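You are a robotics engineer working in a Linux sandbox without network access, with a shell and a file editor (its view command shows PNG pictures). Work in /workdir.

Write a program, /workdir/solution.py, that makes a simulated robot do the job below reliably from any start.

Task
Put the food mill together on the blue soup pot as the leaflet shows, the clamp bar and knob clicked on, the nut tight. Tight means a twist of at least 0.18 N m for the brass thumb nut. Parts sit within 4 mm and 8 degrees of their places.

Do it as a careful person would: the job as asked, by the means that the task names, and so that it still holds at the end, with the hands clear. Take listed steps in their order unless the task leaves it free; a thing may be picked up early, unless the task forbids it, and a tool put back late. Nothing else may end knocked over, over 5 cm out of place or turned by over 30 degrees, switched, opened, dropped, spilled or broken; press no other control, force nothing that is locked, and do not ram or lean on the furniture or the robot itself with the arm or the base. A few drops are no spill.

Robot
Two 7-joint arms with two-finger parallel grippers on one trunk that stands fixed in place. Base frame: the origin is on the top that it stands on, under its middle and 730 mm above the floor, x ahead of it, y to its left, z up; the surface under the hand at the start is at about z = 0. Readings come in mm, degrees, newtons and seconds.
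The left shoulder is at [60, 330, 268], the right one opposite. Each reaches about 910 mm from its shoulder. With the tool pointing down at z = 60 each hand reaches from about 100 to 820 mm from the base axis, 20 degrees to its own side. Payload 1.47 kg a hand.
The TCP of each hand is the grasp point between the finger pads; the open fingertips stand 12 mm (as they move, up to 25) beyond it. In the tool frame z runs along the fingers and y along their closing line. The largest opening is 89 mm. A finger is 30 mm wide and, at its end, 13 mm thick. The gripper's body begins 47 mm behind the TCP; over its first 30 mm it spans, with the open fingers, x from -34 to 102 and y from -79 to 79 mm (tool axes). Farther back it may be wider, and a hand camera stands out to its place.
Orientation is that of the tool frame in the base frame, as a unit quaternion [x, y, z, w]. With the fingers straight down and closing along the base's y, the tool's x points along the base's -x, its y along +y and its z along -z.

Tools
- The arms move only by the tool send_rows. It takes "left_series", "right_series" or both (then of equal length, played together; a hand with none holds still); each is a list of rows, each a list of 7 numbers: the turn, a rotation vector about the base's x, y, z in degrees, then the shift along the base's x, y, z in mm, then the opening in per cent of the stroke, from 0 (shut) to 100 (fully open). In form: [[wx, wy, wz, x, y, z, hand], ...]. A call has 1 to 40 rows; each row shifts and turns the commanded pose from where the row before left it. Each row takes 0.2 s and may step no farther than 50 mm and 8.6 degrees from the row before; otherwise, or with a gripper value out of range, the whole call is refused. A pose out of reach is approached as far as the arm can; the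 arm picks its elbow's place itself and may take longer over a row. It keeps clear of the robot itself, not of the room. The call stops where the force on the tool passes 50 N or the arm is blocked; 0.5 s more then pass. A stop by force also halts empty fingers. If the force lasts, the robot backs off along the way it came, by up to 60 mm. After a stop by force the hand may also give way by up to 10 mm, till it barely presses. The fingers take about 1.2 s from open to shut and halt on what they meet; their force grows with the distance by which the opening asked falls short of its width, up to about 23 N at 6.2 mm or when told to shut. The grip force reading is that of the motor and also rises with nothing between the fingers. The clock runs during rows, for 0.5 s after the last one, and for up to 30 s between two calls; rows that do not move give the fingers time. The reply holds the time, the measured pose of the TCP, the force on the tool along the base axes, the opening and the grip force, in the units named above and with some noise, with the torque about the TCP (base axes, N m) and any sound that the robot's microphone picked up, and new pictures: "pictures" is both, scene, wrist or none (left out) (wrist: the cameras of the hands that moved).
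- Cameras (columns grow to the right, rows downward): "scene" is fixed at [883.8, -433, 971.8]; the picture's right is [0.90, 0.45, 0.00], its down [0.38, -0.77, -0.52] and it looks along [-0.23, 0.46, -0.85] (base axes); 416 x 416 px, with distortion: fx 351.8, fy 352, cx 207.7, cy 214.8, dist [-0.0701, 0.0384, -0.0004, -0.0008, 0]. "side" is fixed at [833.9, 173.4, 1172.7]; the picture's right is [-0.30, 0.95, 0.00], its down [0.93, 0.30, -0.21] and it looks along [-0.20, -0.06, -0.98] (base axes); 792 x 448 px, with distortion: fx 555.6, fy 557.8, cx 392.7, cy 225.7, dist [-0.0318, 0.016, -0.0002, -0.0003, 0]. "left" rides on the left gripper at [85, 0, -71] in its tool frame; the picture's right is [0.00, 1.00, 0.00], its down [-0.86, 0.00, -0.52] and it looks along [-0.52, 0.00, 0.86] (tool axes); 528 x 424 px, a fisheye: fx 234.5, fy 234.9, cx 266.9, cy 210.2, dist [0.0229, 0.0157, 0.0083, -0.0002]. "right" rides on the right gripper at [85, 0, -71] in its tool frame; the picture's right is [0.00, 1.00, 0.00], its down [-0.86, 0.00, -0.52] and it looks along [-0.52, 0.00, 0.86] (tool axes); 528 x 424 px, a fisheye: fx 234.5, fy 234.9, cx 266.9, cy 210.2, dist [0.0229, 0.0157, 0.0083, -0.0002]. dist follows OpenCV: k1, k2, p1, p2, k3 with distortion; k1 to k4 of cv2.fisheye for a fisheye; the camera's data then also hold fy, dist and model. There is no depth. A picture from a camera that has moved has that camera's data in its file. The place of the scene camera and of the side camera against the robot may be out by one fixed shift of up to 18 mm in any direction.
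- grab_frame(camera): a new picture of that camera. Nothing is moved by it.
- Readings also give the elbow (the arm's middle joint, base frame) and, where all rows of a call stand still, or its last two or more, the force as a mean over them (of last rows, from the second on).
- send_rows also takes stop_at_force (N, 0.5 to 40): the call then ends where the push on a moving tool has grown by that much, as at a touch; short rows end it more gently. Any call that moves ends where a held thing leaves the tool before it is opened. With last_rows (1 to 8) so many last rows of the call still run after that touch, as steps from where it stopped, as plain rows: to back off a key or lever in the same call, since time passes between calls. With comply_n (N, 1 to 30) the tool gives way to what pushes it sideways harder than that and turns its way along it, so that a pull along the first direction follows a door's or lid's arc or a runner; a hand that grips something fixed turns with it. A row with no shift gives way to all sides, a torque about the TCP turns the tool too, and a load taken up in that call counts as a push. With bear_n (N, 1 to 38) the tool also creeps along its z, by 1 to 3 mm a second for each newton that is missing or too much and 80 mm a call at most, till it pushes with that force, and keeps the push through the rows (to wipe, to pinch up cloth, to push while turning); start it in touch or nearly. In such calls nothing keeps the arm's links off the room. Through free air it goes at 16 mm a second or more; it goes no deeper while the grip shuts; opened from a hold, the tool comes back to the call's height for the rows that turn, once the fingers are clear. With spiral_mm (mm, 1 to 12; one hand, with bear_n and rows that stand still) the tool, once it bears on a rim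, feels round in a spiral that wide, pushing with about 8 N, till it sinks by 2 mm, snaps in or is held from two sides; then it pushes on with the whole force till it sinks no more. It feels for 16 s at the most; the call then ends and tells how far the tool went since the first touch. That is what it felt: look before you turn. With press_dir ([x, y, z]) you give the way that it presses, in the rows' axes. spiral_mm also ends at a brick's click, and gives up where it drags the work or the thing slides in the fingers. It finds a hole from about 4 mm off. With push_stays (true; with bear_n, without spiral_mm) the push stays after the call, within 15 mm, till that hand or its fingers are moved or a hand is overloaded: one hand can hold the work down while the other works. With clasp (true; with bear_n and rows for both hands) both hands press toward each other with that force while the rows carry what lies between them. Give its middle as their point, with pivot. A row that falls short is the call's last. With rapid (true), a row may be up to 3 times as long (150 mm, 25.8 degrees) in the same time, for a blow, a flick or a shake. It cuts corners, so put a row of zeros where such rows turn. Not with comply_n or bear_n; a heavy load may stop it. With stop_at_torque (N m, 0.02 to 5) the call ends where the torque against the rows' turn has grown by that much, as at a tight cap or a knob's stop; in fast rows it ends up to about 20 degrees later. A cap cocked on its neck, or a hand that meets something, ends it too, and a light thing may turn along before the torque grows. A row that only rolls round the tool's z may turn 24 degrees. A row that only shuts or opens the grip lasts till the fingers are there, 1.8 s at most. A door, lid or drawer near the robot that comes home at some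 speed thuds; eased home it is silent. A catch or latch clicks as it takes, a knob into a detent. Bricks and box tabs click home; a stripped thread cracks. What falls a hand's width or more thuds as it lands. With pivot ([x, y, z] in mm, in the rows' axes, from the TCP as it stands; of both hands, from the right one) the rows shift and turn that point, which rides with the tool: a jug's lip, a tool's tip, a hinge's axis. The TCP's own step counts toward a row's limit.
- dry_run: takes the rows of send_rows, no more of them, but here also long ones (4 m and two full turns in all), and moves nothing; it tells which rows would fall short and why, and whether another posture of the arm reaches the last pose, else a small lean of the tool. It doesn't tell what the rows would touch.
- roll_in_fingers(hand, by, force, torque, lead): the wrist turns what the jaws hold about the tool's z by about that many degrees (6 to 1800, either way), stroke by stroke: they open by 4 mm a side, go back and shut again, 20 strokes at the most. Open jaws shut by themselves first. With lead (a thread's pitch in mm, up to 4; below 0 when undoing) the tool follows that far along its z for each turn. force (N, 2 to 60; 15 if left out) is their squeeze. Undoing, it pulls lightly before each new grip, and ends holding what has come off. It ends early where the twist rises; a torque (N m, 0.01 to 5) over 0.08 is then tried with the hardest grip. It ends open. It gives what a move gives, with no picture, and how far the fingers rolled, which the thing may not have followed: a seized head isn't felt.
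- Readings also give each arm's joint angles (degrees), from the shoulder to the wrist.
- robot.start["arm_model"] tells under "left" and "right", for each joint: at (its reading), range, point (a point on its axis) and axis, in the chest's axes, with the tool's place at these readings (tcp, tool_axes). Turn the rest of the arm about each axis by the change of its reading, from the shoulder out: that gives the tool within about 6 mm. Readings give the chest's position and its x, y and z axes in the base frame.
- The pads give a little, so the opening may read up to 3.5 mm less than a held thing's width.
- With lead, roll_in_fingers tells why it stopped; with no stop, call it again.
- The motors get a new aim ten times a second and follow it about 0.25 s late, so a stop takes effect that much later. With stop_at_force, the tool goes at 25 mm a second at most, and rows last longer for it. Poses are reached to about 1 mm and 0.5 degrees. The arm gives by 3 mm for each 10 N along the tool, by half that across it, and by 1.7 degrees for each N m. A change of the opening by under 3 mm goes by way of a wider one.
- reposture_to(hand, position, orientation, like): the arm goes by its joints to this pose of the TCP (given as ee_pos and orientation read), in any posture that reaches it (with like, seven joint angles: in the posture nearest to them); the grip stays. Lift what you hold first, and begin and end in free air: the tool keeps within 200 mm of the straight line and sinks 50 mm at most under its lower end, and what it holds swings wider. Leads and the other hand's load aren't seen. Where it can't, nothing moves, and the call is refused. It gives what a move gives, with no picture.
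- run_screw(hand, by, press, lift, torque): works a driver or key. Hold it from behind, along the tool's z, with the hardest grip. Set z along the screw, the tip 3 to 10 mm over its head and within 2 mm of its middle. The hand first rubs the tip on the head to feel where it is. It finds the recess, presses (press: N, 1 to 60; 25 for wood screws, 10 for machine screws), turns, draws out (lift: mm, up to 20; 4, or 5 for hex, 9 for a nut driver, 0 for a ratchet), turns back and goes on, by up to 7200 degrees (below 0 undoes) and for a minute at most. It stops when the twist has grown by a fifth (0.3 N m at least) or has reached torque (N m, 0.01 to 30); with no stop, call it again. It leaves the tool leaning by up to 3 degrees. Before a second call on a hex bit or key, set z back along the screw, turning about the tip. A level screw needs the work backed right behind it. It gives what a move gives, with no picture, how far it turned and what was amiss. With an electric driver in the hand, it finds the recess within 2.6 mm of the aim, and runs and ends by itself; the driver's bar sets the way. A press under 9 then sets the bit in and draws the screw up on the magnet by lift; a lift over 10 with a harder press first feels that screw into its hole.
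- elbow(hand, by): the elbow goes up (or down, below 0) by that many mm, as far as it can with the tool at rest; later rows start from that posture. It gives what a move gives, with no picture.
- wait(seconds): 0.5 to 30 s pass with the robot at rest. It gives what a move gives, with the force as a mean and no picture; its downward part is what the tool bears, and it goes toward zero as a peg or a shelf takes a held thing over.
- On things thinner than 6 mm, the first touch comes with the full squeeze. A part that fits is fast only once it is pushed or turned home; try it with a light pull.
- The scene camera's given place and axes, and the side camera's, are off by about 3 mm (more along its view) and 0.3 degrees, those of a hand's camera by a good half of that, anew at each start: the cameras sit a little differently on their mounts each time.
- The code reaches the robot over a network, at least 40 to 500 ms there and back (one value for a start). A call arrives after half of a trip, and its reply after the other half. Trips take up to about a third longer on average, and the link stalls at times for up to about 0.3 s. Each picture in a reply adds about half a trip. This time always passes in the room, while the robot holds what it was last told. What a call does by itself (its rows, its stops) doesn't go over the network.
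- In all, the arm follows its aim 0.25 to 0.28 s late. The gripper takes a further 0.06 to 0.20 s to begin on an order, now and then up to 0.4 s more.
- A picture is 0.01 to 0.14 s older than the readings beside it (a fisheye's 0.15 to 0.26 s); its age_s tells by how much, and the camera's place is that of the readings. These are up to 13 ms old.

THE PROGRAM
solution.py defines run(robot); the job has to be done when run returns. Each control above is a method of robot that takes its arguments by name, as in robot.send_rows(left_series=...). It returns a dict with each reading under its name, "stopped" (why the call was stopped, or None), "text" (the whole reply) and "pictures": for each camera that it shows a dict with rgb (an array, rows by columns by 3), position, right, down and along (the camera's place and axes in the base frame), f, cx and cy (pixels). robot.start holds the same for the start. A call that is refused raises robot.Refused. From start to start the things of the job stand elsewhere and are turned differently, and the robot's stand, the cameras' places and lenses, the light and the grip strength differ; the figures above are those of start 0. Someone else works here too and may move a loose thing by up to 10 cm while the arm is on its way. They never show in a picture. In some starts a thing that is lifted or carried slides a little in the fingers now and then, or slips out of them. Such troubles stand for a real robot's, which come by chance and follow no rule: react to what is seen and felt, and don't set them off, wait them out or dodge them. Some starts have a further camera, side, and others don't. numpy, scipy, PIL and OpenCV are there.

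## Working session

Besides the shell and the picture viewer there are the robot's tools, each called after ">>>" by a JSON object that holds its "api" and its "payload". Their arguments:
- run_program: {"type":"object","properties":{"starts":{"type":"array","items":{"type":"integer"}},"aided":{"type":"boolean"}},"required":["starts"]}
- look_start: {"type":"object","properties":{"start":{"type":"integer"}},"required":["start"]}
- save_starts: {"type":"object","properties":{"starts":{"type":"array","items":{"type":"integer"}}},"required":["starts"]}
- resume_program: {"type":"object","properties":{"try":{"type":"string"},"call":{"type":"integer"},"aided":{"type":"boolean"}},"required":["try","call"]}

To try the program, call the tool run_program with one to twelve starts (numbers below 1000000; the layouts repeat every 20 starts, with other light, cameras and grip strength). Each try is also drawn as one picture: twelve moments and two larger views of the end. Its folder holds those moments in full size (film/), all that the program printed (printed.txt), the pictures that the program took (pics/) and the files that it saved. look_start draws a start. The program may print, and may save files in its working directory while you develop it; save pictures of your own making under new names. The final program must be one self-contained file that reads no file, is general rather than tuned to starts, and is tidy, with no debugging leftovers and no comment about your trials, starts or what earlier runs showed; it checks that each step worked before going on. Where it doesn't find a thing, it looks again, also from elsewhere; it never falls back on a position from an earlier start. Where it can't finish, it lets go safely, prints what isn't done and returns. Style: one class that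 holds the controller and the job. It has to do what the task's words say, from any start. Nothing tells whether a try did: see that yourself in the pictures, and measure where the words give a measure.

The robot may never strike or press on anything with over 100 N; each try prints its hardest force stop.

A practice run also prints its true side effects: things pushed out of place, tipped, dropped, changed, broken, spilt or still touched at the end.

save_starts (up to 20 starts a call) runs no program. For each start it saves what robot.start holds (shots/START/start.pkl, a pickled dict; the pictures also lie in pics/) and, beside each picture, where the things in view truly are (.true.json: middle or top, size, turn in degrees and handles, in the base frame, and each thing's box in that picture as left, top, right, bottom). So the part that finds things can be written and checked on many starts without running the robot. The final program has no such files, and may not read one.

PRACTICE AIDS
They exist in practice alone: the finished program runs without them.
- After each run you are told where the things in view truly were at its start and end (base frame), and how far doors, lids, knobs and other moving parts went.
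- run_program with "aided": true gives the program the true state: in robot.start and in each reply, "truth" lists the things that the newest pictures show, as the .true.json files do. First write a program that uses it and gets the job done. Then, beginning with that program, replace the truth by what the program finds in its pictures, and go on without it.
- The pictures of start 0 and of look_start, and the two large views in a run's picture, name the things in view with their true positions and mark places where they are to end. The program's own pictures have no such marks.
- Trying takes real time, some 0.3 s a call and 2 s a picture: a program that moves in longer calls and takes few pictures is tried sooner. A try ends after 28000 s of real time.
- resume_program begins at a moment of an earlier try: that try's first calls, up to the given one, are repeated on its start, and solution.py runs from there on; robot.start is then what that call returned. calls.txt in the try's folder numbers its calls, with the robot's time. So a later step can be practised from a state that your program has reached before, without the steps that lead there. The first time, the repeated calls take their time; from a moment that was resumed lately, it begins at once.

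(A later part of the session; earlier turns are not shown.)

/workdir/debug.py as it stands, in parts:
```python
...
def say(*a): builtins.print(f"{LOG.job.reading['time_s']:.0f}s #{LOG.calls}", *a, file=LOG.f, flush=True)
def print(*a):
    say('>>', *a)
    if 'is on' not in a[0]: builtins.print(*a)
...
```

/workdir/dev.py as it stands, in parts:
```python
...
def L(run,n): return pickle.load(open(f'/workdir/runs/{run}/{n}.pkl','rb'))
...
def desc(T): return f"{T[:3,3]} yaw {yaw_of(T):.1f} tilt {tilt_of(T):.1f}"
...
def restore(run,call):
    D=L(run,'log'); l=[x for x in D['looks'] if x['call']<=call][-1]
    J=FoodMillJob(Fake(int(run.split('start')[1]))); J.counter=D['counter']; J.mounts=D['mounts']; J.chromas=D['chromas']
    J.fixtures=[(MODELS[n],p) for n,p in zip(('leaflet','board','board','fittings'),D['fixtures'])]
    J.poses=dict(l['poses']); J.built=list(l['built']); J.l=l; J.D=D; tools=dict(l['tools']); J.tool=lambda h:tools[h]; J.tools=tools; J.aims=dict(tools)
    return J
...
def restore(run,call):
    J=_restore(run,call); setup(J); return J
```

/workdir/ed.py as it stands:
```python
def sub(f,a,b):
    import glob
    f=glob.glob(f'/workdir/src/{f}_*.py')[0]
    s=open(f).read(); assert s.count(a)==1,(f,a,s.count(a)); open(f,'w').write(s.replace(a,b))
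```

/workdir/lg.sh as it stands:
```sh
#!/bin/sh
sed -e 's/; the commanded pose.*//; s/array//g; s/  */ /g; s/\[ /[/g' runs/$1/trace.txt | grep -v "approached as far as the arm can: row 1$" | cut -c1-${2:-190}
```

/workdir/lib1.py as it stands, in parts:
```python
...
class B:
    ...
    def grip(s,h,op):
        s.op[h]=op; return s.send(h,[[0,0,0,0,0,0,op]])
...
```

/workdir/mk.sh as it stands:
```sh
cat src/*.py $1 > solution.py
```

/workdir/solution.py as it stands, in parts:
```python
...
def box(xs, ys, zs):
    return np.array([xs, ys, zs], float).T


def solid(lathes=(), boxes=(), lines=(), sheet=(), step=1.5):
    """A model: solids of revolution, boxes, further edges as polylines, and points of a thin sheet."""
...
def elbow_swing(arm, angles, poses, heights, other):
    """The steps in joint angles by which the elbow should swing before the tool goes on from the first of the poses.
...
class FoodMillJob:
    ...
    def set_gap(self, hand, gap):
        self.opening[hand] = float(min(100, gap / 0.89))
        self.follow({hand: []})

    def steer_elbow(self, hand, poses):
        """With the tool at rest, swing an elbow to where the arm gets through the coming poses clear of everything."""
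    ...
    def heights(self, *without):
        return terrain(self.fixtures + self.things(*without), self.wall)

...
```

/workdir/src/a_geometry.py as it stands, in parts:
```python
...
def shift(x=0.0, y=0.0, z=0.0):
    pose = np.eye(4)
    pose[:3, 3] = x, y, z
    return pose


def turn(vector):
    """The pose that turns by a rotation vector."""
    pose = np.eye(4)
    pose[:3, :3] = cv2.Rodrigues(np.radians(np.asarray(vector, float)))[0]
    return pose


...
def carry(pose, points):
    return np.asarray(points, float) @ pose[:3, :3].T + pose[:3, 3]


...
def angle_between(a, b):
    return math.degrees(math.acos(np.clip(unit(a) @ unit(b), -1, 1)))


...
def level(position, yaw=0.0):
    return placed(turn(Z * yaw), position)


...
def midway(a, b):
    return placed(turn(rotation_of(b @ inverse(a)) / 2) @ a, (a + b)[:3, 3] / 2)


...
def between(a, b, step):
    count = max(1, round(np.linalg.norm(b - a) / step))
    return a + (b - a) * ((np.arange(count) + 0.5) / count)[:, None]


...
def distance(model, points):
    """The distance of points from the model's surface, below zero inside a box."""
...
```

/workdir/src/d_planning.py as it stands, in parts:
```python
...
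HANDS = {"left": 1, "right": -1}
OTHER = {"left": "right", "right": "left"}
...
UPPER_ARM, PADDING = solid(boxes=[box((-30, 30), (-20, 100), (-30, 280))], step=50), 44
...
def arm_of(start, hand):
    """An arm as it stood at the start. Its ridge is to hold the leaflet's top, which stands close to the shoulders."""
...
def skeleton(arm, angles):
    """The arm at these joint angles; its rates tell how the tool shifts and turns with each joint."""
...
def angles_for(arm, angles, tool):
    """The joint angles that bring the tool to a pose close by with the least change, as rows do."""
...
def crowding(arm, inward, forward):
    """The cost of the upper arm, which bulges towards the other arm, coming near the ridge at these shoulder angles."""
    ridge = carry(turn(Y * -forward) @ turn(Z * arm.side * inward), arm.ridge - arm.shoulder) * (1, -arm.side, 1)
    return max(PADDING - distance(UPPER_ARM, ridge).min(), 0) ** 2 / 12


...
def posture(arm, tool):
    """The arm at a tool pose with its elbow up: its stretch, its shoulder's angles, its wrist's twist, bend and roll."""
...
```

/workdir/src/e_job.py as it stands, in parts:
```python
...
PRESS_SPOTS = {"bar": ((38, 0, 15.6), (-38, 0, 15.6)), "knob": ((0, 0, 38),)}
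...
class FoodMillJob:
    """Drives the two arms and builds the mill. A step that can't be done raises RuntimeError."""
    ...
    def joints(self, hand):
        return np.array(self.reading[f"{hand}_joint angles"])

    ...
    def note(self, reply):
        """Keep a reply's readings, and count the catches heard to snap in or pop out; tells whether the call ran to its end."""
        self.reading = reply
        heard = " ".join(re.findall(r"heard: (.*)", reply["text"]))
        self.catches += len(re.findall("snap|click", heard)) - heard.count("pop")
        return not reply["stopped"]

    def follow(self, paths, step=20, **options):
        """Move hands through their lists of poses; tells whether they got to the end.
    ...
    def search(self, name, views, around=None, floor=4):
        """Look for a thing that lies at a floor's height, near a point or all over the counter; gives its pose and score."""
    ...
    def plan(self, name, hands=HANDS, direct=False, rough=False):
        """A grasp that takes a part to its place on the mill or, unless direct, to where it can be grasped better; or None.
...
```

```bash
cd /workdir; ls runs | head -60 | tr '\n' ' '; for r in runs/020* runs/021*; do echo == $r; tail -40 $r/solution.py; head -60 $r/printed.txt | cut -c1-200; done
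```

```text
002_start0 003_start0 004_start8 005_start0 005_start20 005_start40 006_start8 007_start8 008_start8 009_start8 010_start0 010_start1 010_start2 010_start3 010_start4 010_start5 010_start6 010_start7 010_start8 010_start9 011_start10 011_start11 011_start12 011_start13 011_start14 011_start15 011_start16 011_start17 011_start18 011_start19 012_start0 012_start3 012_start4 012_start9 013_start0 014_start0 015_start0 016_start3 017_start0 017_start3 017_start4 017_start8 018_start1 018_start18 018_start2 018_start5 019_start10 019_start2 019_start6 019_start7 020_start7 021_start7 022_start19 022_start2 022_start6 022_start7 023_start11 023_start12 023_start13 023_start14 == runs/020_start7
        for a, p, ax, at in zip(q, np.array(m['point']), np.array(m['axis']), m['at']):
            pts.append(carry(T, p)); T = T @ shift(*p) @ turn(ax * (a - at)) @ shift(*-p)
        t = shift(*m['tcp']); t[:3, :3] = np.array(m['tool_axes']).T
        return T @ t, pts
    def like(hand, tool, j1):
        q0 = np.array(J.joints(hand), float)
        def res(q):
            T, _ = fk(hand, q); return np.r_[(T - tool)[:3, 3], 5 * rotation_of(T @ inverse(tool)), 3 * (q[0] - j1), 0.01 * (q - q0)]
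        return least_squares(res, q0).x
    def show(tag, hand):
        r = J.reading; T, pts = fk(hand, J.joints(hand))
        extra = [l[:90] for l in r['text'].split('\n') if not l.startswith(('time_s', 'left_', 'right_', 'chest'))]
        print(tag, f"{r['time_s']:.1f}", np.round(J.joints(hand)).astype(int), J.tool(hand)[:3, 3], 'fk', (T - J.tool(hand))[:3, 3], 'elb', np.array(r[hand + '_elbow']) - pts[3], extra)
    def repost(hand, tool, j1):
        q = like(hand, tool, j1)
        try:
            J.note(robot.reposture_to(hand=hand, position=tool[:3, 3].tolist(), orientation=Rotation.from_matrix(tool[:3, :3]).as_quat().tolist(), like=q.tolist()))
        except robot.Refused as e: print('refused', e)
        J.aims[hand] = J.tool(hand); show(f'repost {np.round(q).astype(int)}', hand)
    J.follow({h: [] for h in HANDS})
    for h in HANDS: J.raise_elbow(h)
    h = 'left'; show('start', h)
    J.move(h, level((560, 400, 260), 170) @ DOWN, 32); show('move', h)
    repost(h, J.tool(h), 25)
    for p in ((640, 450, 200), (690, 470, 110), (690, 470, 60), (640, 450, 200)):
        J.move(h, level(p, 170) @ DOWN, 20); show('move', h)
    for y in (110, 50, 170, 230):
        J.move(h, level((640, 450, 200), y) @ DOWN, 32); show(f'yaw {y}', h)
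    repost(h, level((560, 400, 300), 170) @ DOWN, 0)
    repost(h, level((500, 450, 340), 90) @ DOWN, 0)
    h = 'right'
    J.move(h, level((600, -250, 260), -150) @ DOWN, 32); J.raise_elbow(h); show('move', h)
    J.move(h, level((660, -200, 207), -168) @ DOWN, 32); J.raise_elbow(h); show('move', h)
    for by in (30, 60, 120, 240, 720):
        try: J.note(robot.roll_in_fingers(hand=h, by=by, force=15, torque=0.27, lead=1.0))
        except robot.Refused as e: print('refused', e)
        J.aims[h] = J.tool(h); show(f'roll {by} yaw {yaw_of(J.tool(h) @ DOWN):.0f}', h)
    for w in (24, -24, -24, 24):
        J.note(robot.send_rows(right_series=[[0, 0, w, 0, 0, 0, 50]] * 4)); J.aims[h] = J.tool(h); show(f'rows {w}', h)
    pickle.dump(log, open('log.pkl', 'wb'))
start 3.2 [  32  -34  -16  125   -9   88 -161] [364.5 285.5 356.6] fk [ 0.2 -0.3  0. ] elb [-0.  -2.6  1.9] ['left hand out of reach, approached as far as the arm can: row 1']
move 8.0 [  7   6 -16 105   2  70 -19] [559.9 400.8 260.3] fk [ 0.1 -0.8  0.1] elb [1.2 1.6 1.3] ["left joints allow a turn about the tool's z of: [150.0, -190.0]"]
repost [ 25   7 -35 105   4  70 -21] 9.1 [ 23   7 -33 105   4  70 -20] [559.7 401.4 260.2] fk [ 0.1 -0.6 -0.5] elb [ 0.9  0.2 -1.5] []
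move 10.9 [ 12  28 -31  88  15  69 -31] [640.  449.  198.9] fk [ 0.2  0.1 -0.2] elb [-1.3 -0.8 -1.5] ["left joints allow a turn about the tool's z of: [150.0, -230.0]"]
move 12.8 [  6  44 -26  77  20  63 -34] [690.6 469.  111.3] fk [-0.1  0.4  0.2] elb [ 0.7 -1.6 -0.5] ["left joints allow a turn about the tool's z of: [160.0, -220.0]"]
move 13.9 [  6  48 -27  79  23  58 -35] [690.7 470.4  61.4] fk [-0.3 -1.  -0.9] elb [ 0.5  3.  -1.6] ["left joints allow a turn about the tool's z of: [170.0, -220.0]"]
move 16.2 [ 12  28 -31  89  15  68 -31] [639.4 449.9 199.8] fk [ 0.3 -0.   0.1] elb [-1.1  1.  -3.3] ["left joints allow a turn about the tool's z of: [150.0, -230.0]"]
yaw 110 18.4 [  6  26 -23  89  11  67 -88] [639.2 451.2 199.3] fk [ 0.3 -0.7  0.6] elb [-0.6  0.7  0.8] ["left joints allow a turn about the tool's z of: [90.0, -290.0]"]
yaw 50 20.6 [  -2   25  -12   89    6   66 -145] [639.3 450.4 198.9] fk [ 0.1 -0.  -0.2] elb [ 1.3 -1.1 -4.6] ["left joints allow a turn about the tool's z of: [30.0, -350.0]"]
yaw 170 24.2 [ 12  28 -31  88  15  68 -31] [640.1 448.8 198.6] fk [ 0.3 -0.2  0.1] elb [-0.4  2.7 -1. ] ["left joints allow a turn about the tool's z of: [150.0, -230.0]"]
yaw 230 26.3 [ 20  31 -41  88  21  70  25] [639.1 449.7 199.5] fk [ 0.5 -0.3  0.6] elb [ 0.7 -1.7 -1.6] ["left joints allow a turn about the tool's z of: [210.0, -170.0]"]
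repost [  0   5  -8  99   1  76 -19] 28.0 [  2   5 -10  99   1  76 -19] [559.9 399.8 299.6] fk [0.4 0.1 0.1] elb [-2.3  0.6 -1.2] []
repost [   0   -5  -15  104   -1   81 -104] 30.4 [  -2   -5  -13  104   -1   81 -104] [500.1 450.  340.1] fk [0.2 0.1 0. ] elb [1.5 4.9 0.1] []
move 34.6 [ 17  14 -10  95   3  72 -23] [ 599.5 -250.9  259.7] fk [0.6 0.1 0.4] elb [-2.8 -0.6 -2.7] ["right joints allow a turn about the tool's z of: [200.0, -150.0]"]
move 35.8 [ 20  30 -10  80   5  70  -3] [ 661.1 -199.5  209.2] fk [ 0.2  0.5 -0.8] elb [ 1.6 -2.4 -1.4] ["right joints allow a turn about the tool's z of: [190.0, -180.0]"]
roll 30 yaw -168 39.1 [ 20  30 -10  80   5  70  -3] [ 660.1 -199.6  207.7] fk [0.3 0.6 0.2] elb [-0.8  0.3 -1.1] ['fingers rolled: 0.0', 'strokes: 0', 'stopped: the jaws are shut, and hold nothing']
roll 60 yaw -168 41.1 [ 20  30 -10  80   5  70  -3] [ 660.1 -199.6  207.7] fk [0.3 0.6 0.2] elb [-0.8  0.3 -1.1] ['fingers rolled: 0.0', 'strokes: 0', 'stopped: the jaws are shut, and hold nothing']
roll 120 yaw -168 43.2 [ 20  30 -10  80   5  70  -3] [ 660.1 -199.6  207.7] fk [0.3 0.6 0.2] elb [-0.8  0.3 -1.1] ['fingers rolled: 0.0', 'strokes: 0', 'stopped: the jaws are shut, and hold nothing']
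roll 240 yaw -168 45.3 [ 20  30 -10  80   5  70  -3] [ 660.1 -199.6  207.7] fk [0.3 0.6 0.2] elb [-0.8  0.3 -1.1] ['fingers rolled: 0.0', 'strokes: 0', 'stopped: the jaws are shut, and hold nothing']
roll 720 yaw -168 47.4 [ 20  30 -10  80   5  70  -3] [ 660.1 -199.6  207.7] fk [0.3 0.6 0.2] elb [-0.8  0.3 -1.1] ['fingers rolled: 0.0', 'strokes: 0', 'stopped: the jaws are shut, and hold nothing']
rows 24 48.7 [  8  29   6  81  -4  70 -94] [ 660.2 -199.1  207.5] fk [0.2 0.2 0.7] elb [ 0.7 -2.  -1.9] ["right joints allow a turn about the tool's z of: [290.0, -90.0]"]
rows -24 50.1 [18 30 -8 80  4 71 -2] [ 660.1 -199.1  207.7] fk [0.6 0.1 0.3] elb [-1.4  1.2  3.9] ["right joints allow a turn about the tool's z of: [190.0, -180.0]"]
rows -24 51.6 [ 31  31 -25  81  14  71  88] [ 659.1 -198.8  207.6] fk [ 0.3  0.1 -0. ] elb [-1.4 -1.8  0.6] ["right joints allow a turn about the tool's z of: [100.0, -280.0]"]
rows 24 53.0 [19 30 -9 80  4 70 -3] [ 659.8 -199.4  207.5] fk [ 0.4 -0.1 -0.2] elb [-2.5 -1.3 -0.6] ["right joints allow a turn about the tool's z of: [190.0, -180.0]"]
== runs/021_start7
    J = FoodMillJob(robot); log = []
    note = J.note
    def n2(r):
        log.append({k: v for k, v in r.items() if k != 'pictures'}); return note(r)
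    J.note = n2
    chest = np.array(robot.start['chest position'])
    def fk(hand, q):
        m = robot.start['arm_model'][hand]; T = shift(*chest); pts = []
        for a, p, ax, at in zip(q, np.array(m['point']), np.array(m['axis']), m['at']):
            pts.append(carry(T, p)); T = T @ shift(*p) @ turn(ax * (a - at)) @ shift(*-p)
        t = shift(*m['tcp']); t[:3, :3] = np.array(m['tool_axes']).T
        return T @ t, pts
    def like(hand, tool, j1):
        q0 = np.array(J.joints(hand), float)
        def res(q):
            T, _ = fk(hand, q); return np.r_[(T - tool)[:3, 3], 5 * rotation_of(T @ inverse(tool)), 3 * (q[0] - j1), 0.01 * (q - q0)]
        return least_squares(res, q0).x
    def show(tag, hand):
        r = J.reading; T, pts = fk(hand, J.joints(hand))
        extra = [l[:90] for l in r['text'].split('\n') if not l.startswith(('time_s', 'left_', 'right_', 'chest'))]
        print(tag, f"{r['time_s']:.1f}", np.round(J.joints(hand)).astype(int), J.tool(hand)[:3, 3], [e for e in extra if 'allow' not in e])
    def repost(hand, tool, j1):
        q = like(hand, tool, j1)
        try:
            J.note(robot.reposture_to(hand=hand, position=tool[:3, 3].tolist(), orientation=Rotation.from_matrix(tool[:3, :3]).as_quat().tolist(), like=q.tolist()))
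        except robot.Refused as e: print('refused', e)
        J.aims[hand] = J.tool(hand); show(f'repost {np.round(q).astype(int)}', hand)
    J.follow({h: [] for h in HANDS})
    for h in HANDS: J.raise_elbow(h)
    h = 'right'
    for y0 in (-140, -60):
      for by in (40, 140, 300, 720):
        J.opening[h] = 50
        J.move(h, level((365, -92, 120), y0) @ DOWN, 32); J.raise_elbow(h)
        J.move(h, level((365, -92, 33), y0) @ DOWN, 8); show('at', h)
        try: J.note(robot.roll_in_fingers(hand=h, by=by, force=15, torque=0.27, lead=0.01))
        except robot.Refused as e: print('refused', e)
        J.aims[h] = J.tool(h); show(f'roll {by} yaw {yaw_of(J.tool(h) @ DOWN):.0f}', h)
        J.move(h, shift(z=90) @ J.tool(h), 20)
        if y0 == -60 and by == 300: break
at 10.0 [ 23   7  14 146  -4  26   1] [364.4 -91.9  33.9] []
roll 40 yaw 180 16.1 [ 27   7  11 146  -3  26  40] [365.4 -91.3  33.8] ['fingers rolled: 40.0', 'strokes: 1']
at 22.0 [ 29   7   9 146  -2  27   0] [364.6 -92.4  33.1] []
roll 140 yaw 80 30.4 [ 41   7  -3 147   1  26 137] [364.  -93.2  33.2] ['fingers rolled: 140.0', 'strokes: 2']
at 38.7 [ 46   7  -7 146   2  27  -3] [365.9 -91.8  33.9] []
roll 300 yaw 100 58.2 [ 49   7 -11 146   2  26 116] [364.8 -92.1  33.6] ['fingers rolled: 300.0', 'strokes: 3']
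at 66.1 [ 52   8 -14 146   4  27  -5] [365.8 -92.   33. ] []
roll 720 yaw 40 109.4 [ 74   9 -34 146  10  27 171] [365.7 -92.3  33.7] ['fingers rolled: 720.0', 'strokes: 5']
at 114.8 [ 128   66 -101  137   65   80  175] [365.6 -92.2 122.2] ['right hand out of reach, approached as far as the arm can: row 1 (row 1: the arm would mee']
roll 40 yaw -5 117.5 [ 128   66 -101  137   65   80  175] [365.6 -92.2 122.1] ['fingers rolled: 0.0', 'strokes: 0', 'stopped: the jaws are shut, and hold nothing']
at 121.2 [ 128   66 -102  137   65   80  176] [365.7 -92.1 123.3] ['right hand out of reach, approached as far as the arm can: row 1 (row 1: the arm would mee']
roll 140 yaw -5 123.9 [ 128   66 -102  137   65   80  176] [365.7 -92.1 123.3] ['fingers rolled: 0.0', 'strokes: 0', 'stopped: the jaws are shut, and hold nothing']
at 127.6 [ 128   66 -102  137   65   80  176] [365.7 -92.1 123.2] ['right hand out of reach, approached as far as the arm can: row 1 (row 1: the arm would mee']
roll 300 yaw -5 130.2 [ 128   66 -102  137   65   80  176] [365.7 -92.1 123.2] ['fingers rolled: 0.0', 'strokes: 0', 'stopped: the jaws are shut, and hold nothing']
```

```bash
cd /workdir; cat > t48.py <<'EOF'
from dev import *
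for s in range(20):
    T=json.load(open(glob.glob(f'shots/{s}/**/*scene*.true.json',recursive=True)[0]))
    T=T if isinstance(T,list) else T.get('things',T)
    for t in T:
        if t['name']=='leaflet':
            c=t.get('centre') or t.get('middle'); y=t.get('yaw', t.get('turn'))
            F=level(c,(y+90)%180-180 if (y+90)%180>90 else (y+90)%180)
            st=pickle.load(open(f'shots/{s}/start.pkl','rb'))
            sh=[arm_of(st,h).shoulder for h in HANDS]
            print(s,c,t['size'],y,'L',carry(F,(-52,210,132))-sh[0],'R',carry(F,(-52,-210,132))-sh[1])
EOF
python t48.py
```

```text
0 [221.0, 256.0, 133.0] [420.0, 193.0, 265.0] 91.0 L [105.24 134.96  -2.9 ] R [112.57 375.02  -2.9 ]
1 [202.0, 28.0, 133.0] [420.0, 193.0, 265.0] 94.0 L [ 75.38 -96.14  -2.9 ] R [104.68 144.88  -2.9 ]
2 [204.0, -51.0, 133.0] [420.0, 193.0, 265.0] 95.0 L [  73.8  -176.23   -3.1 ] R [110.4   65.37  -3.1 ]
3 [222.0, 70.0, 133.0] [420.0, 193.0, 265.0] 91.0 L [106.44 -50.84  -3.  ] R [113.77 189.22  -3.  ]
4 [205.0, 33.0, 133.0] [420.0, 193.0, 265.0] 104.0 L [  43.64 -105.92   -2.9 ] R [145.25 146.56  -2.9 ]
5 [211.0, 5.0, 133.0] [420.0, 193.0, 265.0] 87.0 L [ 110.06 -112.67   -2.9 ] R [ 88.08 127.91  -2.9 ]
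6 [236.0, -44.0, 133.0] [420.0, 193.0, 265.0] 81.0 L [ 157.39 -158.45   -3.1 ] R [91.69 86.72 -3.1 ]
7 [205.0, 54.0, 133.0] [420.0, 193.0, 265.0] 96.0 L [ 71.03 -72.49  -3.  ] R [114.94 169.81  -3.  ]
8 [245.0, 148.0, 133.0] [420.0, 193.0, 265.0] 89.0 L [136.47  28.78  -3.  ] R [129.14 268.84  -3.  ]
9 [218.0, 64.0, 133.0] [420.0, 193.0, 265.0] 83.0 L [131.98 -51.33  -2.9 ] R [ 80.8 191.8  -2.9]
10 [237.0, -150.0, 133.0] [420.0, 193.0, 265.0] 85.0 L [ 143.6  -266.27   -3.1 ] R [107.   -24.67  -3.1 ]
11 [214.0, 67.0, 133.0] [420.0, 193.0, 265.0] 94.0 L [ 87.48 -57.34  -3.  ] R [116.78 183.68  -3.  ]
12 [208.0, 33.0, 133.0] [420.0, 193.0, 265.0] 103.0 L [  50.09 -104.08   -3.1 ] R [144.57 146.68  -3.1 ]
13 [217.0, 23.0, 133.0] [420.0, 193.0, 265.0] 82.0 L [134.63 -91.71  -3.  ] R [ 76.18 152.38  -3.  ]
14 [240.0, 19.0, 133.0] [420.0, 193.0, 265.0] 92.0 L [ 120.7  -103.14   -2.9 ] R [135.36 137.11  -2.9 ]
15 [176.0, -34.0, 133.0] [420.0, 193.0, 265.0] 86.0 L [  78.68 -150.88   -3.1 ] R [49.38 90.14 -3.1 ]
16 [229.0, 141.0, 133.0] [420.0, 193.0, 265.0] 92.0 L [109.7   19.16  -3.1 ] R [124.36 259.41  -3.1 ]
17 [225.0, -2.0, 133.0] [420.0, 193.0, 265.0] 90.0 L [ 112.9 -122.    -2.9] R [112.9 118.   -2.9]
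18 [212.0, 16.0, 133.0] [420.0, 193.0, 265.0] 92.0 L [  92.6  -105.94   -3.1 ] R [107.26 134.31  -3.1 ]
19 [229.0, 29.0, 133.0] [420.0, 193.0, 265.0] 101.0 L [  77.79 -104.88   -3.2 ] R [157.93 142.84  -3.2 ]
```

```bash
cd /workdir; cat > exp12.py <<'EOF'


def run(robot):
    np.set_printoptions(precision=1, suppress=True, linewidth=200)
    J = FoodMillJob(robot)
    t = [t for t in robot.start['truth'] if t['name'] == 'leaflet'][0]
    F = level(t['centre'], t['yaw'] - 90)
    ridge = carry(F, between(np.array([-52, -210, 132.]), np.array([-52, 210, 132.]), 5))
    hand = min(HANDS, key=lambda h: np.linalg.norm(ridge - J.arms[h].shoulder, axis=1).min())
    arm = J.arms[hand]
    J.follow({h: [] for h in HANDS})
    def go(h, q):
        tool = skeleton(J.arms[h], np.array(q, float)).tool
        try:
            J.note(robot.reposture_to(hand=h, position=tool[:3, 3].tolist(), orientation=Rotation.from_matrix(tool[:3, :3]).as_quat().tolist(), like=list(map(float, q))))
        except robot.Refused as e:
            print('refused', q, str(e)[:80]); return True
        J.aims[h] = J.tool(h)
        return re.search(r"(upper arm|elbow|forearm|wrist) leant[^\n]*", J.reading['text']) or J.reading['stopped']
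    go(OTHER[hand], [-20, -25, 0, 130, 0, 60, 0])
    out = []
    for j3 in (0, -45):
        for j1 in (-10, 5, 20, 35, 50, 65):
            pose = lambda j2: [j1, j2, j3, max(75 - j2, 20), 0, 45, 0]
            go(hand, pose(-5))
            for j2 in np.arange(5, 64, 2.0):
                hit = go(hand, pose(j2))
                if hit:
                    break
            q = J.joints(hand)
            print(hand, j1, j3, 'asked', j2, 'is', q[:4], hit if not hasattr(hit, 'group') else hit[0][:60])
            out.append((j1, j3, j2, q, bool(hit)))
            go(hand, pose(-5))
    pickle.dump(dict(out=out, hand=hand, t=t, shoulder=arm.shoulder), open('scan.pkl', 'wb'))
import pickle
EOF
sh mk.sh exp12.py
```

```text
(no output)
```

>>> {"api": "run_program", "payload": {"starts": [4,2,7], "aided": true}}

```text
start 4: the program ran to its end; ended at 273 s after 261 calls; force stops 9, the hardest at 60 N; side effects: none; picture: runs/032_start4/film.png
truly, at the start (base frame, mm): enamel soup pot middle [515.0, -76.0, 45.0], turned -61.0 degrees; mill hopper middle [485.0, -373.0, 44.0], turned -95.0 degrees; sieve disc middle [433.0, 126.0, 22.0], turned 2.0 degrees; mill paddle middle [584.0, 222.0, 65.0], turned 2.0 degrees; coil spring middle [669.0, -162.0, 15.0], turned 29.0 degrees; crank arm middle [649.0, 79.0, 21.0], turned -96.0 degrees; clamp bar middle [694.0, 244.0, 20.0], turned -80.0 degrees; brass thumb nut middle [694.0, -108.0, 8.0], turned -127.0 degrees; crank knob middle [718.0, -289.0, 19.0], turned 114.0 degrees; beech board middle [531.0, -367.0, 5.0], turned 85.0 degrees; leaflet middle [205.0, 33.0, 133.0], turned 104.0 degrees; beech board middle [535.0, 257.0, 15.0], turned 89.0 degrees
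truly, at the end (base frame, mm): enamel soup pot middle [515.0, -76.0, 45.0], turned -61.0 degrees; mill hopper middle [485.0, -373.0, 44.0], turned -95.0 degrees; sieve disc middle [433.0, 126.0, 22.0], turned 2.0 degrees; mill paddle middle [584.0, 222.0, 65.0], turned 2.0 degrees; coil spring middle [669.0, -162.0, 15.0], turned 29.0 degrees; crank arm middle [649.0, 79.0, 21.0], turned -96.0 degrees; clamp bar middle [694.0, 244.0, 20.0], turned -80.0 degrees; brass thumb nut middle [694.0, -108.0, 8.0], turned -127.0 degrees; crank knob middle [718.0, -289.0, 19.0], turned 114.0 degrees; beech board middle [531.0, -367.0, 5.0], turned 85.0 degrees; pepper shaker middle [550.0, -800.0, 44.0], turned 70.0 degrees
left -10 0 asked 37.0 is [-8.3 36.8 -4.  38.4] upper arm leant on something, up to 6 N
left 5 0 asked 55.0 is [ 4.3 50.8  2.3 27.8] upper arm leant on something, up to 4 N
left 20 0 asked 59.0 is [19.8 55.4  0.7 26.5] upper arm leant on something, up to 18 N
left 35 0 asked 59.0 is [34.7 56.4  1.2 24.4] upper arm leant on something, up to 15 N
left 50 0 asked 63.0 is [49.9 60.3  0.1 24.7] None
refused [65, np.float64(31.0), 0, np.float64(44.0), 0, 45, 0] it found no way there; nothing moved
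left 65 0 asked 31.0 is [63.6 28.8  2.7 46.3] True
left -10 -45 asked 5.0 is [ -0.2 -16.5 -18.   86.9] stopped (left hand): the force on the tool passed its limit at 50 N (the readings are from after the stop); the commanded pose is now the measured one
left 5 -45 asked 5.0 is [ -2.8 -14.5 -16.8  89.8] stopped (left hand): the force on the tool passed its limit at 60 N (the readings are from after the stop); the commanded pose is now the measured one
left 20 -45 asked 5.0 is [  2.1  -7.  -20.6  81.5] stopped (left hand): the force on the tool passed its limit at 50 N (the readings are from after the stop); the commanded pose is now the measured one
left 35 -45 asked 61.0 is [ 37.6  57.6 -43.   27.5] upper arm leant on something, up to 13 N
left 50 -45 asked 63.0 is [ 52.1  59.6 -41.4  26.5] None
left 65 -45 asked 63.0 is [ 68.6  60.3 -48.2  27.6] None

start 2: the program ran to its end; ended at 416 s after 360 calls; force stops 0; side effects: none; picture: runs/032_start2/film.png
truly, at the start (base frame, mm): enamel soup pot middle [498.0, -75.0, 45.0], turned 96.0 degrees; mill hopper middle [469.0, -352.0, 44.0], turned -96.0 degrees; sieve disc middle [535.0, 110.0, 22.0], turned -156.0 degrees; mill paddle middle [410.0, 339.0, 66.0], turned 59.0 degrees; coil spring middle [647.0, -301.0, 24.0], turned -159.0 degrees; crank arm middle [679.0, 8.0, 15.0], turned -153.0 degrees; clamp bar middle [642.0, 345.0, 20.0], turned 3.0 degrees; brass thumb nut middle [651.0, -461.0, 14.0], turned -100.0 degrees; crank knob middle [628.0, -91.0, 19.0], turned -161.0 degrees; leaflet middle [204.0, -51.0, 133.0], turned 95.0 degrees; beech board middle [515.0, -347.0, 5.0], turned 84.0 degrees; beech board middle [533.0, 253.0, 15.0], turned 91.0 degrees
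truly, at the end (base frame, mm): enamel soup pot middle [498.0, -75.0, 45.0], turned 96.0 degrees; mill hopper middle [469.0, -352.0, 44.0], turned -96.0 degrees; sieve disc middle [535.0, 110.0, 22.0], turned -156.0 degrees; mill paddle middle [410.0, 339.0, 66.0], turned 59.0 degrees; coil spring middle [647.0, -301.0, 24.0], turned -159.0 degrees; crank arm middle [679.0, 8.0, 15.0], turned -153.0 degrees; clamp bar middle [642.0, 345.0, 20.0], turned 3.0 degrees; brass thumb nut middle [651.0, -461.0, 14.0], turned -100.0 degrees; crank knob middle [628.0, -91.0, 19.0], turned -161.0 degrees; beech board middle [533.0, 253.0, 15.0], turned 91.0 degrees
right -10 0 asked 57.0 is [-9.7 53.6 -1.4 26.3] upper arm leant on something, up to 10 N
right 5 0 asked 59.0 is [ 4.8 56.4  0.9 24.6] upper arm leant on something, up to 17 N
right 20 0 asked 63.0 is [20.1 61.2 -0.7 23.2] upper arm leant on something, up to 4 N
right 35 0 asked 63.0 is [34.7 60.6  1.2 24.5] None
right 50 0 asked 63.0 is [49.9 61.   0.4 23.6] None
refused [65, np.float64(31.0), 0, np.float64(44.0), 0, 45, 0] it found no way there; nothing moved
right 65 0 asked 31.0 is [63.4 28.7  3.  46.5] True
right -10 -45 asked 57.0 is [ -8.2  54.5 -43.1  25.5] upper arm leant on something, up to 13 N
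right 5 -45 asked 59.0 is [  6.6  55.7 -40.5  26.1] upper arm leant on something, up to 5 N
right 20 -45 asked 63.0 is [ 20.6  61.3 -41.5  23. ] None
right 35 -45 asked 63.0 is [ 36.9  59.7 -41.3  26.6] None
right 50 -45 asked 63.0 is [ 51.5  60.3 -41.8  25.2] None
right 65 -45 asked 63.0 is [ 67.3  59.5 -42.1  27.2] None

start 7: the program ran to its end; ended at 289 s after 285 calls; force stops 5, the hardest at 54 N; side effects: none; picture: runs/032_start7/film.png
truly, at the start (base frame, mm): enamel soup pot middle [447.0, 128.0, 45.0], turned -82.0 degrees; mill hopper middle [473.0, -234.0, 44.0], turned 176.0 degrees; sieve disc middle [564.0, 421.0, 22.0], turned -85.0 degrees; mill paddle middle [415.0, 518.0, 65.0], turned -2.0 degrees; coil spring middle [499.0, -13.0, 15.0], turned 10.0 degrees; crank arm middle [706.0, 505.0, 21.0], turned 120.0 degrees; clamp bar middle [621.0, 106.0, 16.0], turned 119.0 degrees; brass thumb nut middle [660.0, -98.0, 17.0], turned -142.0 degrees; crank knob middle [365.0, -92.0, 19.0], turned -143.0 degrees; leaflet middle [205.0, 54.0, 133.0], turned 96.0 degrees; beech board middle [551.0, -200.0, 5.0], turned 88.0 degrees; beech board middle [549.0, 419.0, 15.0], turned 88.0 degrees
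truly, at the end (base frame, mm): enamel soup pot middle [447.0, 128.0, 45.0], turned -82.0 degrees; mill hopper middle [473.0, -234.0, 44.0], turned 176.0 degrees; sieve disc middle [564.0, 421.0, 22.0], turned -85.0 degrees; mill paddle middle [415.0, 518.0, 65.0], turned -2.0 degrees; coil spring middle [499.0, -13.0, 15.0], turned 10.0 degrees; crank arm middle [706.0, 505.0, 21.0], turned 120.0 degrees; clamp bar middle [621.0, 106.0, 16.0], turned 119.0 degrees; brass thumb nut middle [660.0, -98.0, 17.0], turned -142.0 degrees; crank knob middle [365.0, -92.0, 19.0], turned -143.0 degrees; pepper shaker middle [550.0, -650.0, 44.0], turned 70.0 degrees; salt shaker middle [560.0, -730.0, 44.0], turned 100.0 degrees; beech board middle [551.0, -200.0, 5.0], turned 88.0 degrees; soup bowl middle [715.0, -675.0, 28.0], turned 160.0 degrees
left -10 0 asked 35.0 is [-8.6 35.5 -3.2 38.9] upper arm leant on something, up to 5 N
left 5 0 asked 55.0 is [ 4.3 52.4  2.7 24.8] upper arm leant on something, up to 7 N
left 20 0 asked 55.0 is [19.6 51.6  1.7 26.1] upper arm leant on something, up to 8 N
left 35 0 asked 61.0 is [34.4 56.3  2.3 28.5] upper arm leant on something, up to 6 N
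left 50 0 asked 63.0 is [49.6 58.8  1.1 27.8] None
refused [65, np.float64(31.0), 0, np.float64(44.0), 0, 45, 0] it found no way there; nothing moved
left 65 0 asked 31.0 is [63.6 29.1  2.4 45.8] True
left -10 -45 asked 5.0 is [ -1.1  -7.4 -34.7  79.2] stopped (left hand): the force on the tool passed its limit at 52 N (the readings are from after the stop); the commanded pose is now the measured one
left 5 -45 asked 5.0 is [ -1.1  -5.2 -35.3  78.2] stopped (left hand): the force on the tool passed its limit at 50 N (the readings are from after the stop); the commanded pose is now the measured one
left 20 -45 asked 55.0 is [ 22.   52.7 -43.9  25. ] upper arm leant on something, up to 13 N
left 35 -45 asked 63.0 is [ 36.   60.5 -40.7  24.5] upper arm leant on something, up to 14 N
left 50 -45 asked 63.0 is [ 52.3  59.8 -42.7  26.8] None
left 65 -45 asked 63.0 is [ 66.9  60.5 -43.   25.2] None
```

```bash
cd /workdir; cat > t49.py <<'EOF'
from dev import *
import matplotlib; matplotlib.use('Agg')
EOF
python t49.py 2>&1 | tail -1; cat > t49.py <<'EOF'
from dev import *
J=restore('031_start24',154); arm=J.arms['left']
q=np.array([37,40,-36,94,30,48,-92.]); print(desc(skeleton(arm,q).tool))
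T0=[l for l in J.D['looks'] if l['call']==154][0]['tool']; T1=[l for l in J.D['looks'] if l['call']==161][0]['tool']
q=angles_for(arm,q,T0); print(q)
for T in (midway(T0,T1),T1,shift(z=-12)@T1,shift(z=-25)@T1):
    q=angles_for(arm,q,T); print(T[:3,3],T[:3,2],q, crowding(arm,*q[:2]))
im=np.full((900,1500,3),255,np.uint8)
for s,col in ((4,(255,0,0)),(2,(0,160,0)),(7,(0,0,255))):
    S=L(f'032_start{s}','scan'); t=S['t']; F=level(t['centre'],t['yaw']-90); side=HANDS[S['hand']]
    ridge=carry(F,between(np.array([-52,-210,132.]),np.array([-52,210,132.]),3))-S['shoulder']
    for j1,j3,j2,q,hit in S['out']:
        if j2<32: continue
        r=carry(turn(Y*-q[1])@turn(Z*side*q[0]),ridge)*(1,-side,1)
        d=distance(UPPER_ARM,r); print(s,q[:3],hit,round(d.min()),r[d.argmin()])
        for p in r:
            for k,(a,b) in enumerate(((0,2),(1,2),(0,1))):
                cv2.circle(im,(int(250+k*500+p[a]*2),int(700-p[b]*2)),2 if hit else 1,col if hit else (150,150,150),-1)
for k in range(3): im[700,:]=0; im[:,250+k*500]=0
cv2.imwrite('v/a.png',im[...,::-1])
EOF
python t49.py
```

```text
ModuleNotFoundError: No module named 'matplotlib'
[682.72 244.75  90.14] yaw -111.0 tilt 172.6
[ 36.8   40.21 -35.96  94.01  30.2   47.45 -92.17]
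[688.7  245.95  76.4 ] [ 0.07  0.03 -1.  ] [ 35.66  44.88 -36.14  87.65  28.58  53.32 -88.81] 1.2120379768413039
[692.8 245.   63.9] [-0.    0.06 -1.  ] [ 33.98  49.86 -36.01  80.35  27.19  59.59 -85.63] 10.114408898116508
[692.8 245.   51.9] [-0.    0.06 -1.  ] [ 33.74  50.92 -35.53  80.52  27.7   58.42 -85.83] 13.050428371217931
[692.8 245.   38.9] [-0.    0.06 -1.  ] [ 33.48  52.08 -35.01  80.69  28.25  57.13 -86.05] 16.707784784622046
4 [-8.3 36.8 -4. ] True 13 [ 24.19 112.6   14.48]
4 [ 4.3 50.8  2.3] True 6 [ 35.07 103.77  38.41]
4 [19.8 55.4  0.7] True 17 [46.55 86.12 62.37]
4 [34.7 56.4  1.2] True 26 [56.26 63.23 79.44]
4 [49.9 60.3  0.1] False 27 [57.26 35.5  94.53]
4 [ 37.6  57.6 -43. ] True 26 [56.23 58.22 83.2 ]
4 [ 52.1  59.6 -41.4] False 29 [59.05 31.24 94.92]
4 [ 68.6  60.3 -48.2] False 30 [60.01 -1.79 99.35]
2 [-9.7 53.6 -1.4] True 28 [ 57.15 104.8   72.29]
2 [ 4.8 56.4  0.9] True 36 [66.41 99.4  94.35]
2 [20.1 61.2 -0.7] True 34 [ 63.67  24.89 109.39]
2 [34.7 60.6  1.2] False 36 [ 65.89  -7.8  110.62]
2 [49.9 61.   0.4] False 38 [ 63.99 -37.03 109.05]
2 [ -8.2  54.5 -43.1] True 28 [ 57.58 102.35  75.39]
2 [  6.6  55.7 -40.5] True 39 [68.62 53.74 95.09]
2 [ 20.6  61.3 -41.5] False 34 [ 63.58  23.79 109.68]
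2 [ 36.9  59.7 -41.3] False 37 [ 67.42 -12.74 109.23]
2 [ 51.5  60.3 -41.8] False 40 [ 65.86 -38.48 109.21]
2 [ 67.3  59.5 -42.1] False 57 [ 71.75 -59.19 115.7 ]
7 [-8.6 35.5 -3.2] True 19 [ 49.38 101.77  31.54]
7 [ 4.3 52.4  2.7] True 19 [49.08 68.43 58.81]
7 [19.6 51.6  1.7] True 29 [59.42 45.81 70.14]
7 [34.4 56.3  2.3] True 28 [58.28 20.82 81.98]
7 [49.6 58.8  1.1] False 26 [55.65 -6.27 86.1 ]
7 [ 22.   52.7 -43.9] True 29 [59.18 41.92 72.73]
7 [ 36.   60.5 -40.7] True 22 [52.38 18.   86.5 ]
7 [ 52.3  59.8 -42.7] False 24 [ 53.94 -11.09  86.71]
7 [ 66.9  60.5 -43. ] False 26 [ 49.87 -36.46  82.06]
```

```bash
cd /workdir; cat > e18.py <<'EOF'
from ed import sub
sub('d','''UPPER_ARM, PADDING = solid(boxes=[box((-30, 30), (-20, 100), (-30, 280))], step=50), 44
''','''UPPER_ARM = solid(boxes=[box((-24, 24), (-20, 100), (-30, 280)), box((-35, 35), (35, 95), (50, 280))], step=50)
PADDING = 44
''')
sub('e','''        self.set_gap(hand, gap)
        for height, step in ((42, 5), (6, 5), (0, 2)):
''','''        self.steer_elbow(hand, [grasp @ shift(z=-42), grasp])
        self.set_gap(hand, gap)
        for height, step in ((42, 5), (6, 5), (0, 2)):
''')
EOF
python e18.py; cat > t50.py <<'EOF'
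from dev import *
J=restore('031_start24',154); arm=J.arms['left']
q=np.array([37,40,-36,94,30,48,-92.])
T0=[l for l in J.D['looks'] if l['call']==154][0]['tool']; T1=shift(z=-25)@[l for l in J.D['looks'] if l['call']==161][0]['tool']
q=angles_for(arm,q,T0)
st=elbow_swing(arm,q,[T0,T1@shift(z=-42),T1],J.heights(),skeleton(J.arms['right'],J.arms['right'].angles).bones)
print(np.array(st)); q=st[-1] if st else q
for T in (T1@shift(z=-42),T1): q=angles_for(arm,q,T); print(q,crowding(arm,*q[:2]))
EOF
python t50.py
cat > exp13.py <<'EOF'


_press, _lower = FoodMillJob.press, FoodMillJob.lower
def lower(self, stations):
    if self.load.name in PRESS_SPOTS:
        stations = stations[:-1] + [stations[-1] @ shift(z=8.5)]
    return _lower(self, stations)
def press(self, hand, catches):
    if self.load:
        say('EXP let go early', self.catches, catches)
        if self.catches < catches:
            self.catches += 1; self.fake = 1
        return
    _press(self, hand, catches); say('EXP pressed', self.catches, catches, self.reading[hand + '_wrist_force'])
_secure = FoodMillJob.secure
def secure(self):
    self.catches -= getattr(self, 'fake', 0); self.fake = 0
    _secure(self)
    if self.built[-1] == 'knob' and not getattr(self, 'again', 0):
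        self.again = 1; self.catches -= 1
        with contextlib.suppress(RuntimeError):
            _secure(self)
        self.catches += 1
FoodMillJob.press, FoodMillJob.lower, FoodMillJob.secure = press, lower, secure
EOF
cat debug.py exp13.py > /tmp/x.py; sh mk.sh /tmp/x.py; python -c "import ast;ast.parse(open('solution.py').read())"
```

```text
[]
[ 34.44  48.5  -36.61  79.81  26.47  61.37 -85.09] 16.38585043768956
[ 33.48  52.06 -35.    80.71  28.25  57.11 -86.05] 30.511610240121982
```

```bash
cd /workdir; cat >> t50.py <<'EOF'
leaf=arm.ridge
def dist(j1,j2):
    ridge = carry(turn(Y * -j2) @ turn(Z * arm.side * j1), arm.ridge - arm.shoulder) * (1, -arm.side, 1)
    d=distance(UPPER_ARM, ridge); return round(d.min()), ridge[d.argmin()]
for way in (1,-1):
    a=q.copy(); drift=way*np.eye(7)[0]
    for k in range(8):
        idle=np.linalg.svd(skeleton(arm,a).rates)[2][-1]; drift=idle*math.copysign(12,idle@drift); a=angles_for(arm,a+drift,T1)
        print(way,a,round(crowding(arm,*a[:2]),1),dist(*a[:2]))
print(J.poses['bar'][:3,3]); 
for h in HANDS:
    p=J.plan('bar',[h]); print(h,p and (p.cost,p.final,(p.pose@p.grip)[:3,2],p.grip[:3,3]))
EOF
python t50.py; grep -n "#15[0-9]\|#16[0-5]" runs/031_start24/calls.txt | head; sed -n 150,166p runs/031_start24/calls.txt | cut -c1-200;  ./lg.sh 024_start12 260 | grep -n -B6 -A8 "leant" | head -40
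```

```text
[]
[ 34.44  48.5  -36.61  79.81  26.47  61.37 -85.09] 16.38585043768956
[ 33.48  52.06 -35.    80.71  28.25  57.11 -86.05] 30.511610240121982
1 [ 37.77  54.98 -42.07  80.13  35.25  59.44 -89.47] 34.5 (24, array([58.66, 56.61, 79.58]))
1 [ 41.59  58.43 -49.04  79.51  42.29  62.3  -92.66] 45.5 (21, array([55.63, 49.9 , 85.99]))
1 [ 44.87  62.38 -55.91  78.87  49.33  65.68 -95.54] 66.2 (16, array([50.82, 43.94, 92.  ]))
1 [ 47.59  66.78 -62.67  78.25  56.33  69.55 -98.05] 99.9 (9, array([44.38, 38.91, 97.44]))
1 [  49.72   71.55  -69.35   77.68   63.29   73.85 -100.14] 150.1 (2, array([ 36.55,  34.91, 102.09]))
1 [  51.25   76.61  -75.96   77.2    70.17   78.48 -101.78] 188.4 (-4, array([ 30.87,  38.55, 118.97]))
1 [  52.18   81.87  -82.52   76.85   77.     83.37 -102.95] 255.7 (-11, array([ 23.61,  48.39, 149.38]))
1 [  52.53   87.23  -89.06   76.63   83.77   88.42 -103.63] 386.4 (-24, array([ 10.9 ,  59.55, 178.81]))
-1 [ 28.77  49.73 -27.84  81.15  21.3   55.35 -82.45] 32.7 (24, array([59.19, 71.36, 66.2 ]))
-1 [ 23.75  47.95 -20.59  81.5   14.44  54.09 -78.75] 41.0 (22, array([56.81, 78.86, 59.43]))
-1 [ 18.49  46.72 -13.27  81.72   7.65  53.32 -75.  ] 56.9 (18, array([52.87, 86.06, 52.68]))
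-1 [ 13.07  46.04  -5.89  81.8    0.94  53.03 -71.24] 78.8 (13, array([47.62, 92.72, 45.96]))
-1 [  7.58  45.9    1.52  81.75  -5.73  53.19 -67.5 ] 80.1 (13, array([41.35, 98.62, 39.26]))
-1 [  2.11  46.3    8.96  81.57 -12.38  53.81 -63.8 ] 90.7 (11, array([ 34.4 , 103.6 ,  32.57]))
-1 [ -3.25  47.25  16.4   81.27 -19.03  54.88 -60.19] 106.8 (8, array([ 27.14, 107.57,  25.86]))
-1 [ -8.43  48.75  23.82  80.86 -25.7   56.42 -56.68] 94.4 (10, array([ 22.96, 110.35,  18.78]))
[694.11 245.09   2.34]
left (np.float64(19.90331837810376), np.True_, array([ 0.16, -0.06, -0.98]), array([ 1.47,  2.55, 40.18]))
right (np.float64(31.45734954091114), np.True_, array([ 0.76,  0.33, -0.56]), array([-3.15, 11.76, 43.78]))
150 319.1 s reposture_to
151 320.1 s reposture_to
152 321.2 s reposture_to
153 323.0 s send_rows
154 323.9 s send_rows
155 328.3 s send_rows
156 330.2 s send_rows
157 332.5 s send_rows
158 333.8 s send_rows
159 335.3 s send_rows
160 336.6 s send_rows
161 337.4 s send_rows
162 340.3 s send_rows
163 341.6 s reposture_to
164 342.5 s reposture_to
165 343.6 s reposture_to
166 345.7 s send_rows
51-369s #153 track True [0.44] [0. 0. 0.] [err [0.6 -0.6 -0.6] y91 t0]
52-369s #153 SITS spring True [0.57, 0.54] [465.3 54.3 107. ] y120.0 t1.8 off [-0.1 -0.4 0. ] [err [0.7 -0.4 -2. ] y-70 t0]
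53-369s #153 >> The spring is on.
54-389s #162 steer left 2 [28. 29. -17. 97. 10. 56. -79.] -> [40. 32. -32. 97. 20. 57. -85.]
55-392s #164 search bar 0.78 [694.5 199.7 -1.5] y93.9 t0.0 [err [0.5 -0.3 -2.4] y94 t0]
56-392s #164 APPROACH bar left final=True cost 10.3 w26.6 gap 42.6 grip [-0. 0. 34.9] pitch 0 goalyaw 164 j [31 46 -28 78 23 62 -87]
57:403s #168 ! the left upper arm leant on something, up to 6 N
58:405s #169 ! the left upper arm leant on something, up to 6 N
59:406s #170 ! the left upper arm leant on something, up to 6 N
60-408s #171 grip True moved(tool) [-0.2 -1.7 1.1] [1.5 -0. 0. ] [0.8, 0.79, 0.78, 0.79] gap 27.0 [err [0.4 0.7 -1.5] y94 t0]
61-408s #171 pick_up True gap 27.0
62-419s #176 grip True moved(tool) [0.2 0.3 -0. ] [-1. 0.1 0.1] [0.84, 0.83, 0.83, 0.83] gap 27.0 [err [0.1 0.2 -1.4] y164 t2]
63-419s #176 track True [0.49] [0. 0. 0.] [err [0.6 -0.6 -0.6] y91 t0]
64-419s #176 blade -104.8 [err [0.6 0.6 0.6] y-105 t0]
65-419s #176 measure paddle True [0.1, 0.12, 0.12] [465.3 55.7 76.2] y-104.8 t0.3 [err [0.6 0.6 0.6] y-105 t0]
66-438s #186 ! heard: snap
67-438s #186 guarded False left [1.1 -0.9 3.3] F [0.3, -0.9, -1.8] part [467.4 53.6 130.1] y164.6 t0.2
```

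```bash
cd /workdir; cat > e19.py <<'EOF'
from ed import sub
sub('d','''    lean, costs = angle_between(tool[:3, 2], -Z), []
''','''    lean, costs, crowded = angle_between(tool[:3, 2], -Z), [], 0
''')
sub('d','''        crowded = crowding(arm, up.inward, up.forward)
        if crowded:
            crowded = min(crowded, *(crowding(arm, up.inward + swing, up.forward + swing / 5) + swing / 15 for swing in (15, 30)))
        costs.append(max(up.stretch - 590, 0) / 20 + max(abs(up.roll) - 110, 0) / 30 + max(30 - up.bend, 0) / 10 + crowded)
    return lean / 25 + sum(costs) / len(costs)
''','''        if crowding(arm, up.inward, up.forward) > crowded:
            crowded = max(crowded, min(crowding(arm, up.inward + swing, up.forward + swing ** 2 / 100) + swing / 15
                                       for swing in (0, 15, 30)))
        costs.append(max(up.stretch - 590, 0) / 20 + max(abs(up.roll) - 110, 0) / 30 + max(30 - up.bend, 0) / 10)
    return lean / 25 + crowded + sum(costs) / len(costs)
''')
EOF
python e19.py; cat > t51.py <<'EOF'
from dev import *
import multiprocessing as mp
def one(run):
    out=[]
    D=L(run,'log'); looks=D['looks']
    for a,b in zip(looks,looks[1:]):
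        if b['load'] and not a['load']:
            name=b['load']['name']; J=restore(run,a['call']); J.poses[name]=b['load']['pose']
            if name=='hopper': continue
            p=J.plan(name); o=b['load']
            def f(h,T):
                u=posture(J.arms[h],T); c=min(crowding(J.arms[h],u.inward+s,u.forward+s*s/100) for s in (0,15,30))
                return f"{h[0]} lean {angle_between(T[:3,2],-Z):.0f} crowd {c:.1f}"
            A,B=f(o['hand'],o['pose']@o['grip']),p and f(p.hand,p.pose@p.grip)
            if not p or float(A.split()[-1])>1.5 or float(B.split()[-1])>1.5 or p.final!=o['final']: out.append(f"{run} {name} old {A} {o['cost']:.1f} {o['final']} | new {B} {p and round(p.cost,1)} {p and p.final}")
    return out
runs='031_start20 031_start21 022_start2 031_start23 031_start24 018_start5 024_start6 022_start7 017_start8 031_start29 019_start10 023_start11 024_start12 023_start13 023_start14 023_start15 024_start16 024_start17 018_start18 022_start19'.split()
with mp.Pool(4) as P:
    for o in P.imap(one,runs): print('\n'.join(o),flush=True) if o else 0
EOF
nproc; time python t51.py
```

```text
2
031_start20 crank old l lean 4 crowd 3.7 12.2 True | new l lean 6 crowd 0.2 13.3 True
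022_start2 nut old r lean 0 crowd 19.1 10.3 True | new r lean 10 crowd 1.1 15.0 True
031_start24 bar old l lean 3 crowd 34.0 13.0 True | new l lean 19 crowd 3.1 23.7 True
031_start24 crank old l lean 8 crowd 10.5 11.1 True | new r lean 8 crowd 0.0 14.2 True
022_start7 crank old l lean 23 crowd 45.2 21.7 True | new l lean 46 crowd 27.3 55.3 True
023_start11 crank old l lean 15 crowd 11.6 22.7 True | new l lean 16 crowd 12.5 32.1 True
024_start12 bar old l lean 1 crowd 27.9 10.3 True | new l lean 20 crowd 0.8 21.2 True
023_start15 nut old r lean 10 crowd 10.6 13.3 True | new l lean 20 crowd 2.8 15.6 True
018_start18 crank old l lean 1 crowd 1.7 12.5 True | new l lean 4 crowd 0.0 13.9 True
022_start19 crank old l lean 0 crowd 3.3 11.9 True | new l lean 0 crowd 0.5 15.6 True
022_start19 nut old l lean 20 crowd 2.2 15.5 True | new l lean 20 crowd 2.6 21.2 True
real	5m8.122s
user	9m0.318s
sys	0m4.071s
```

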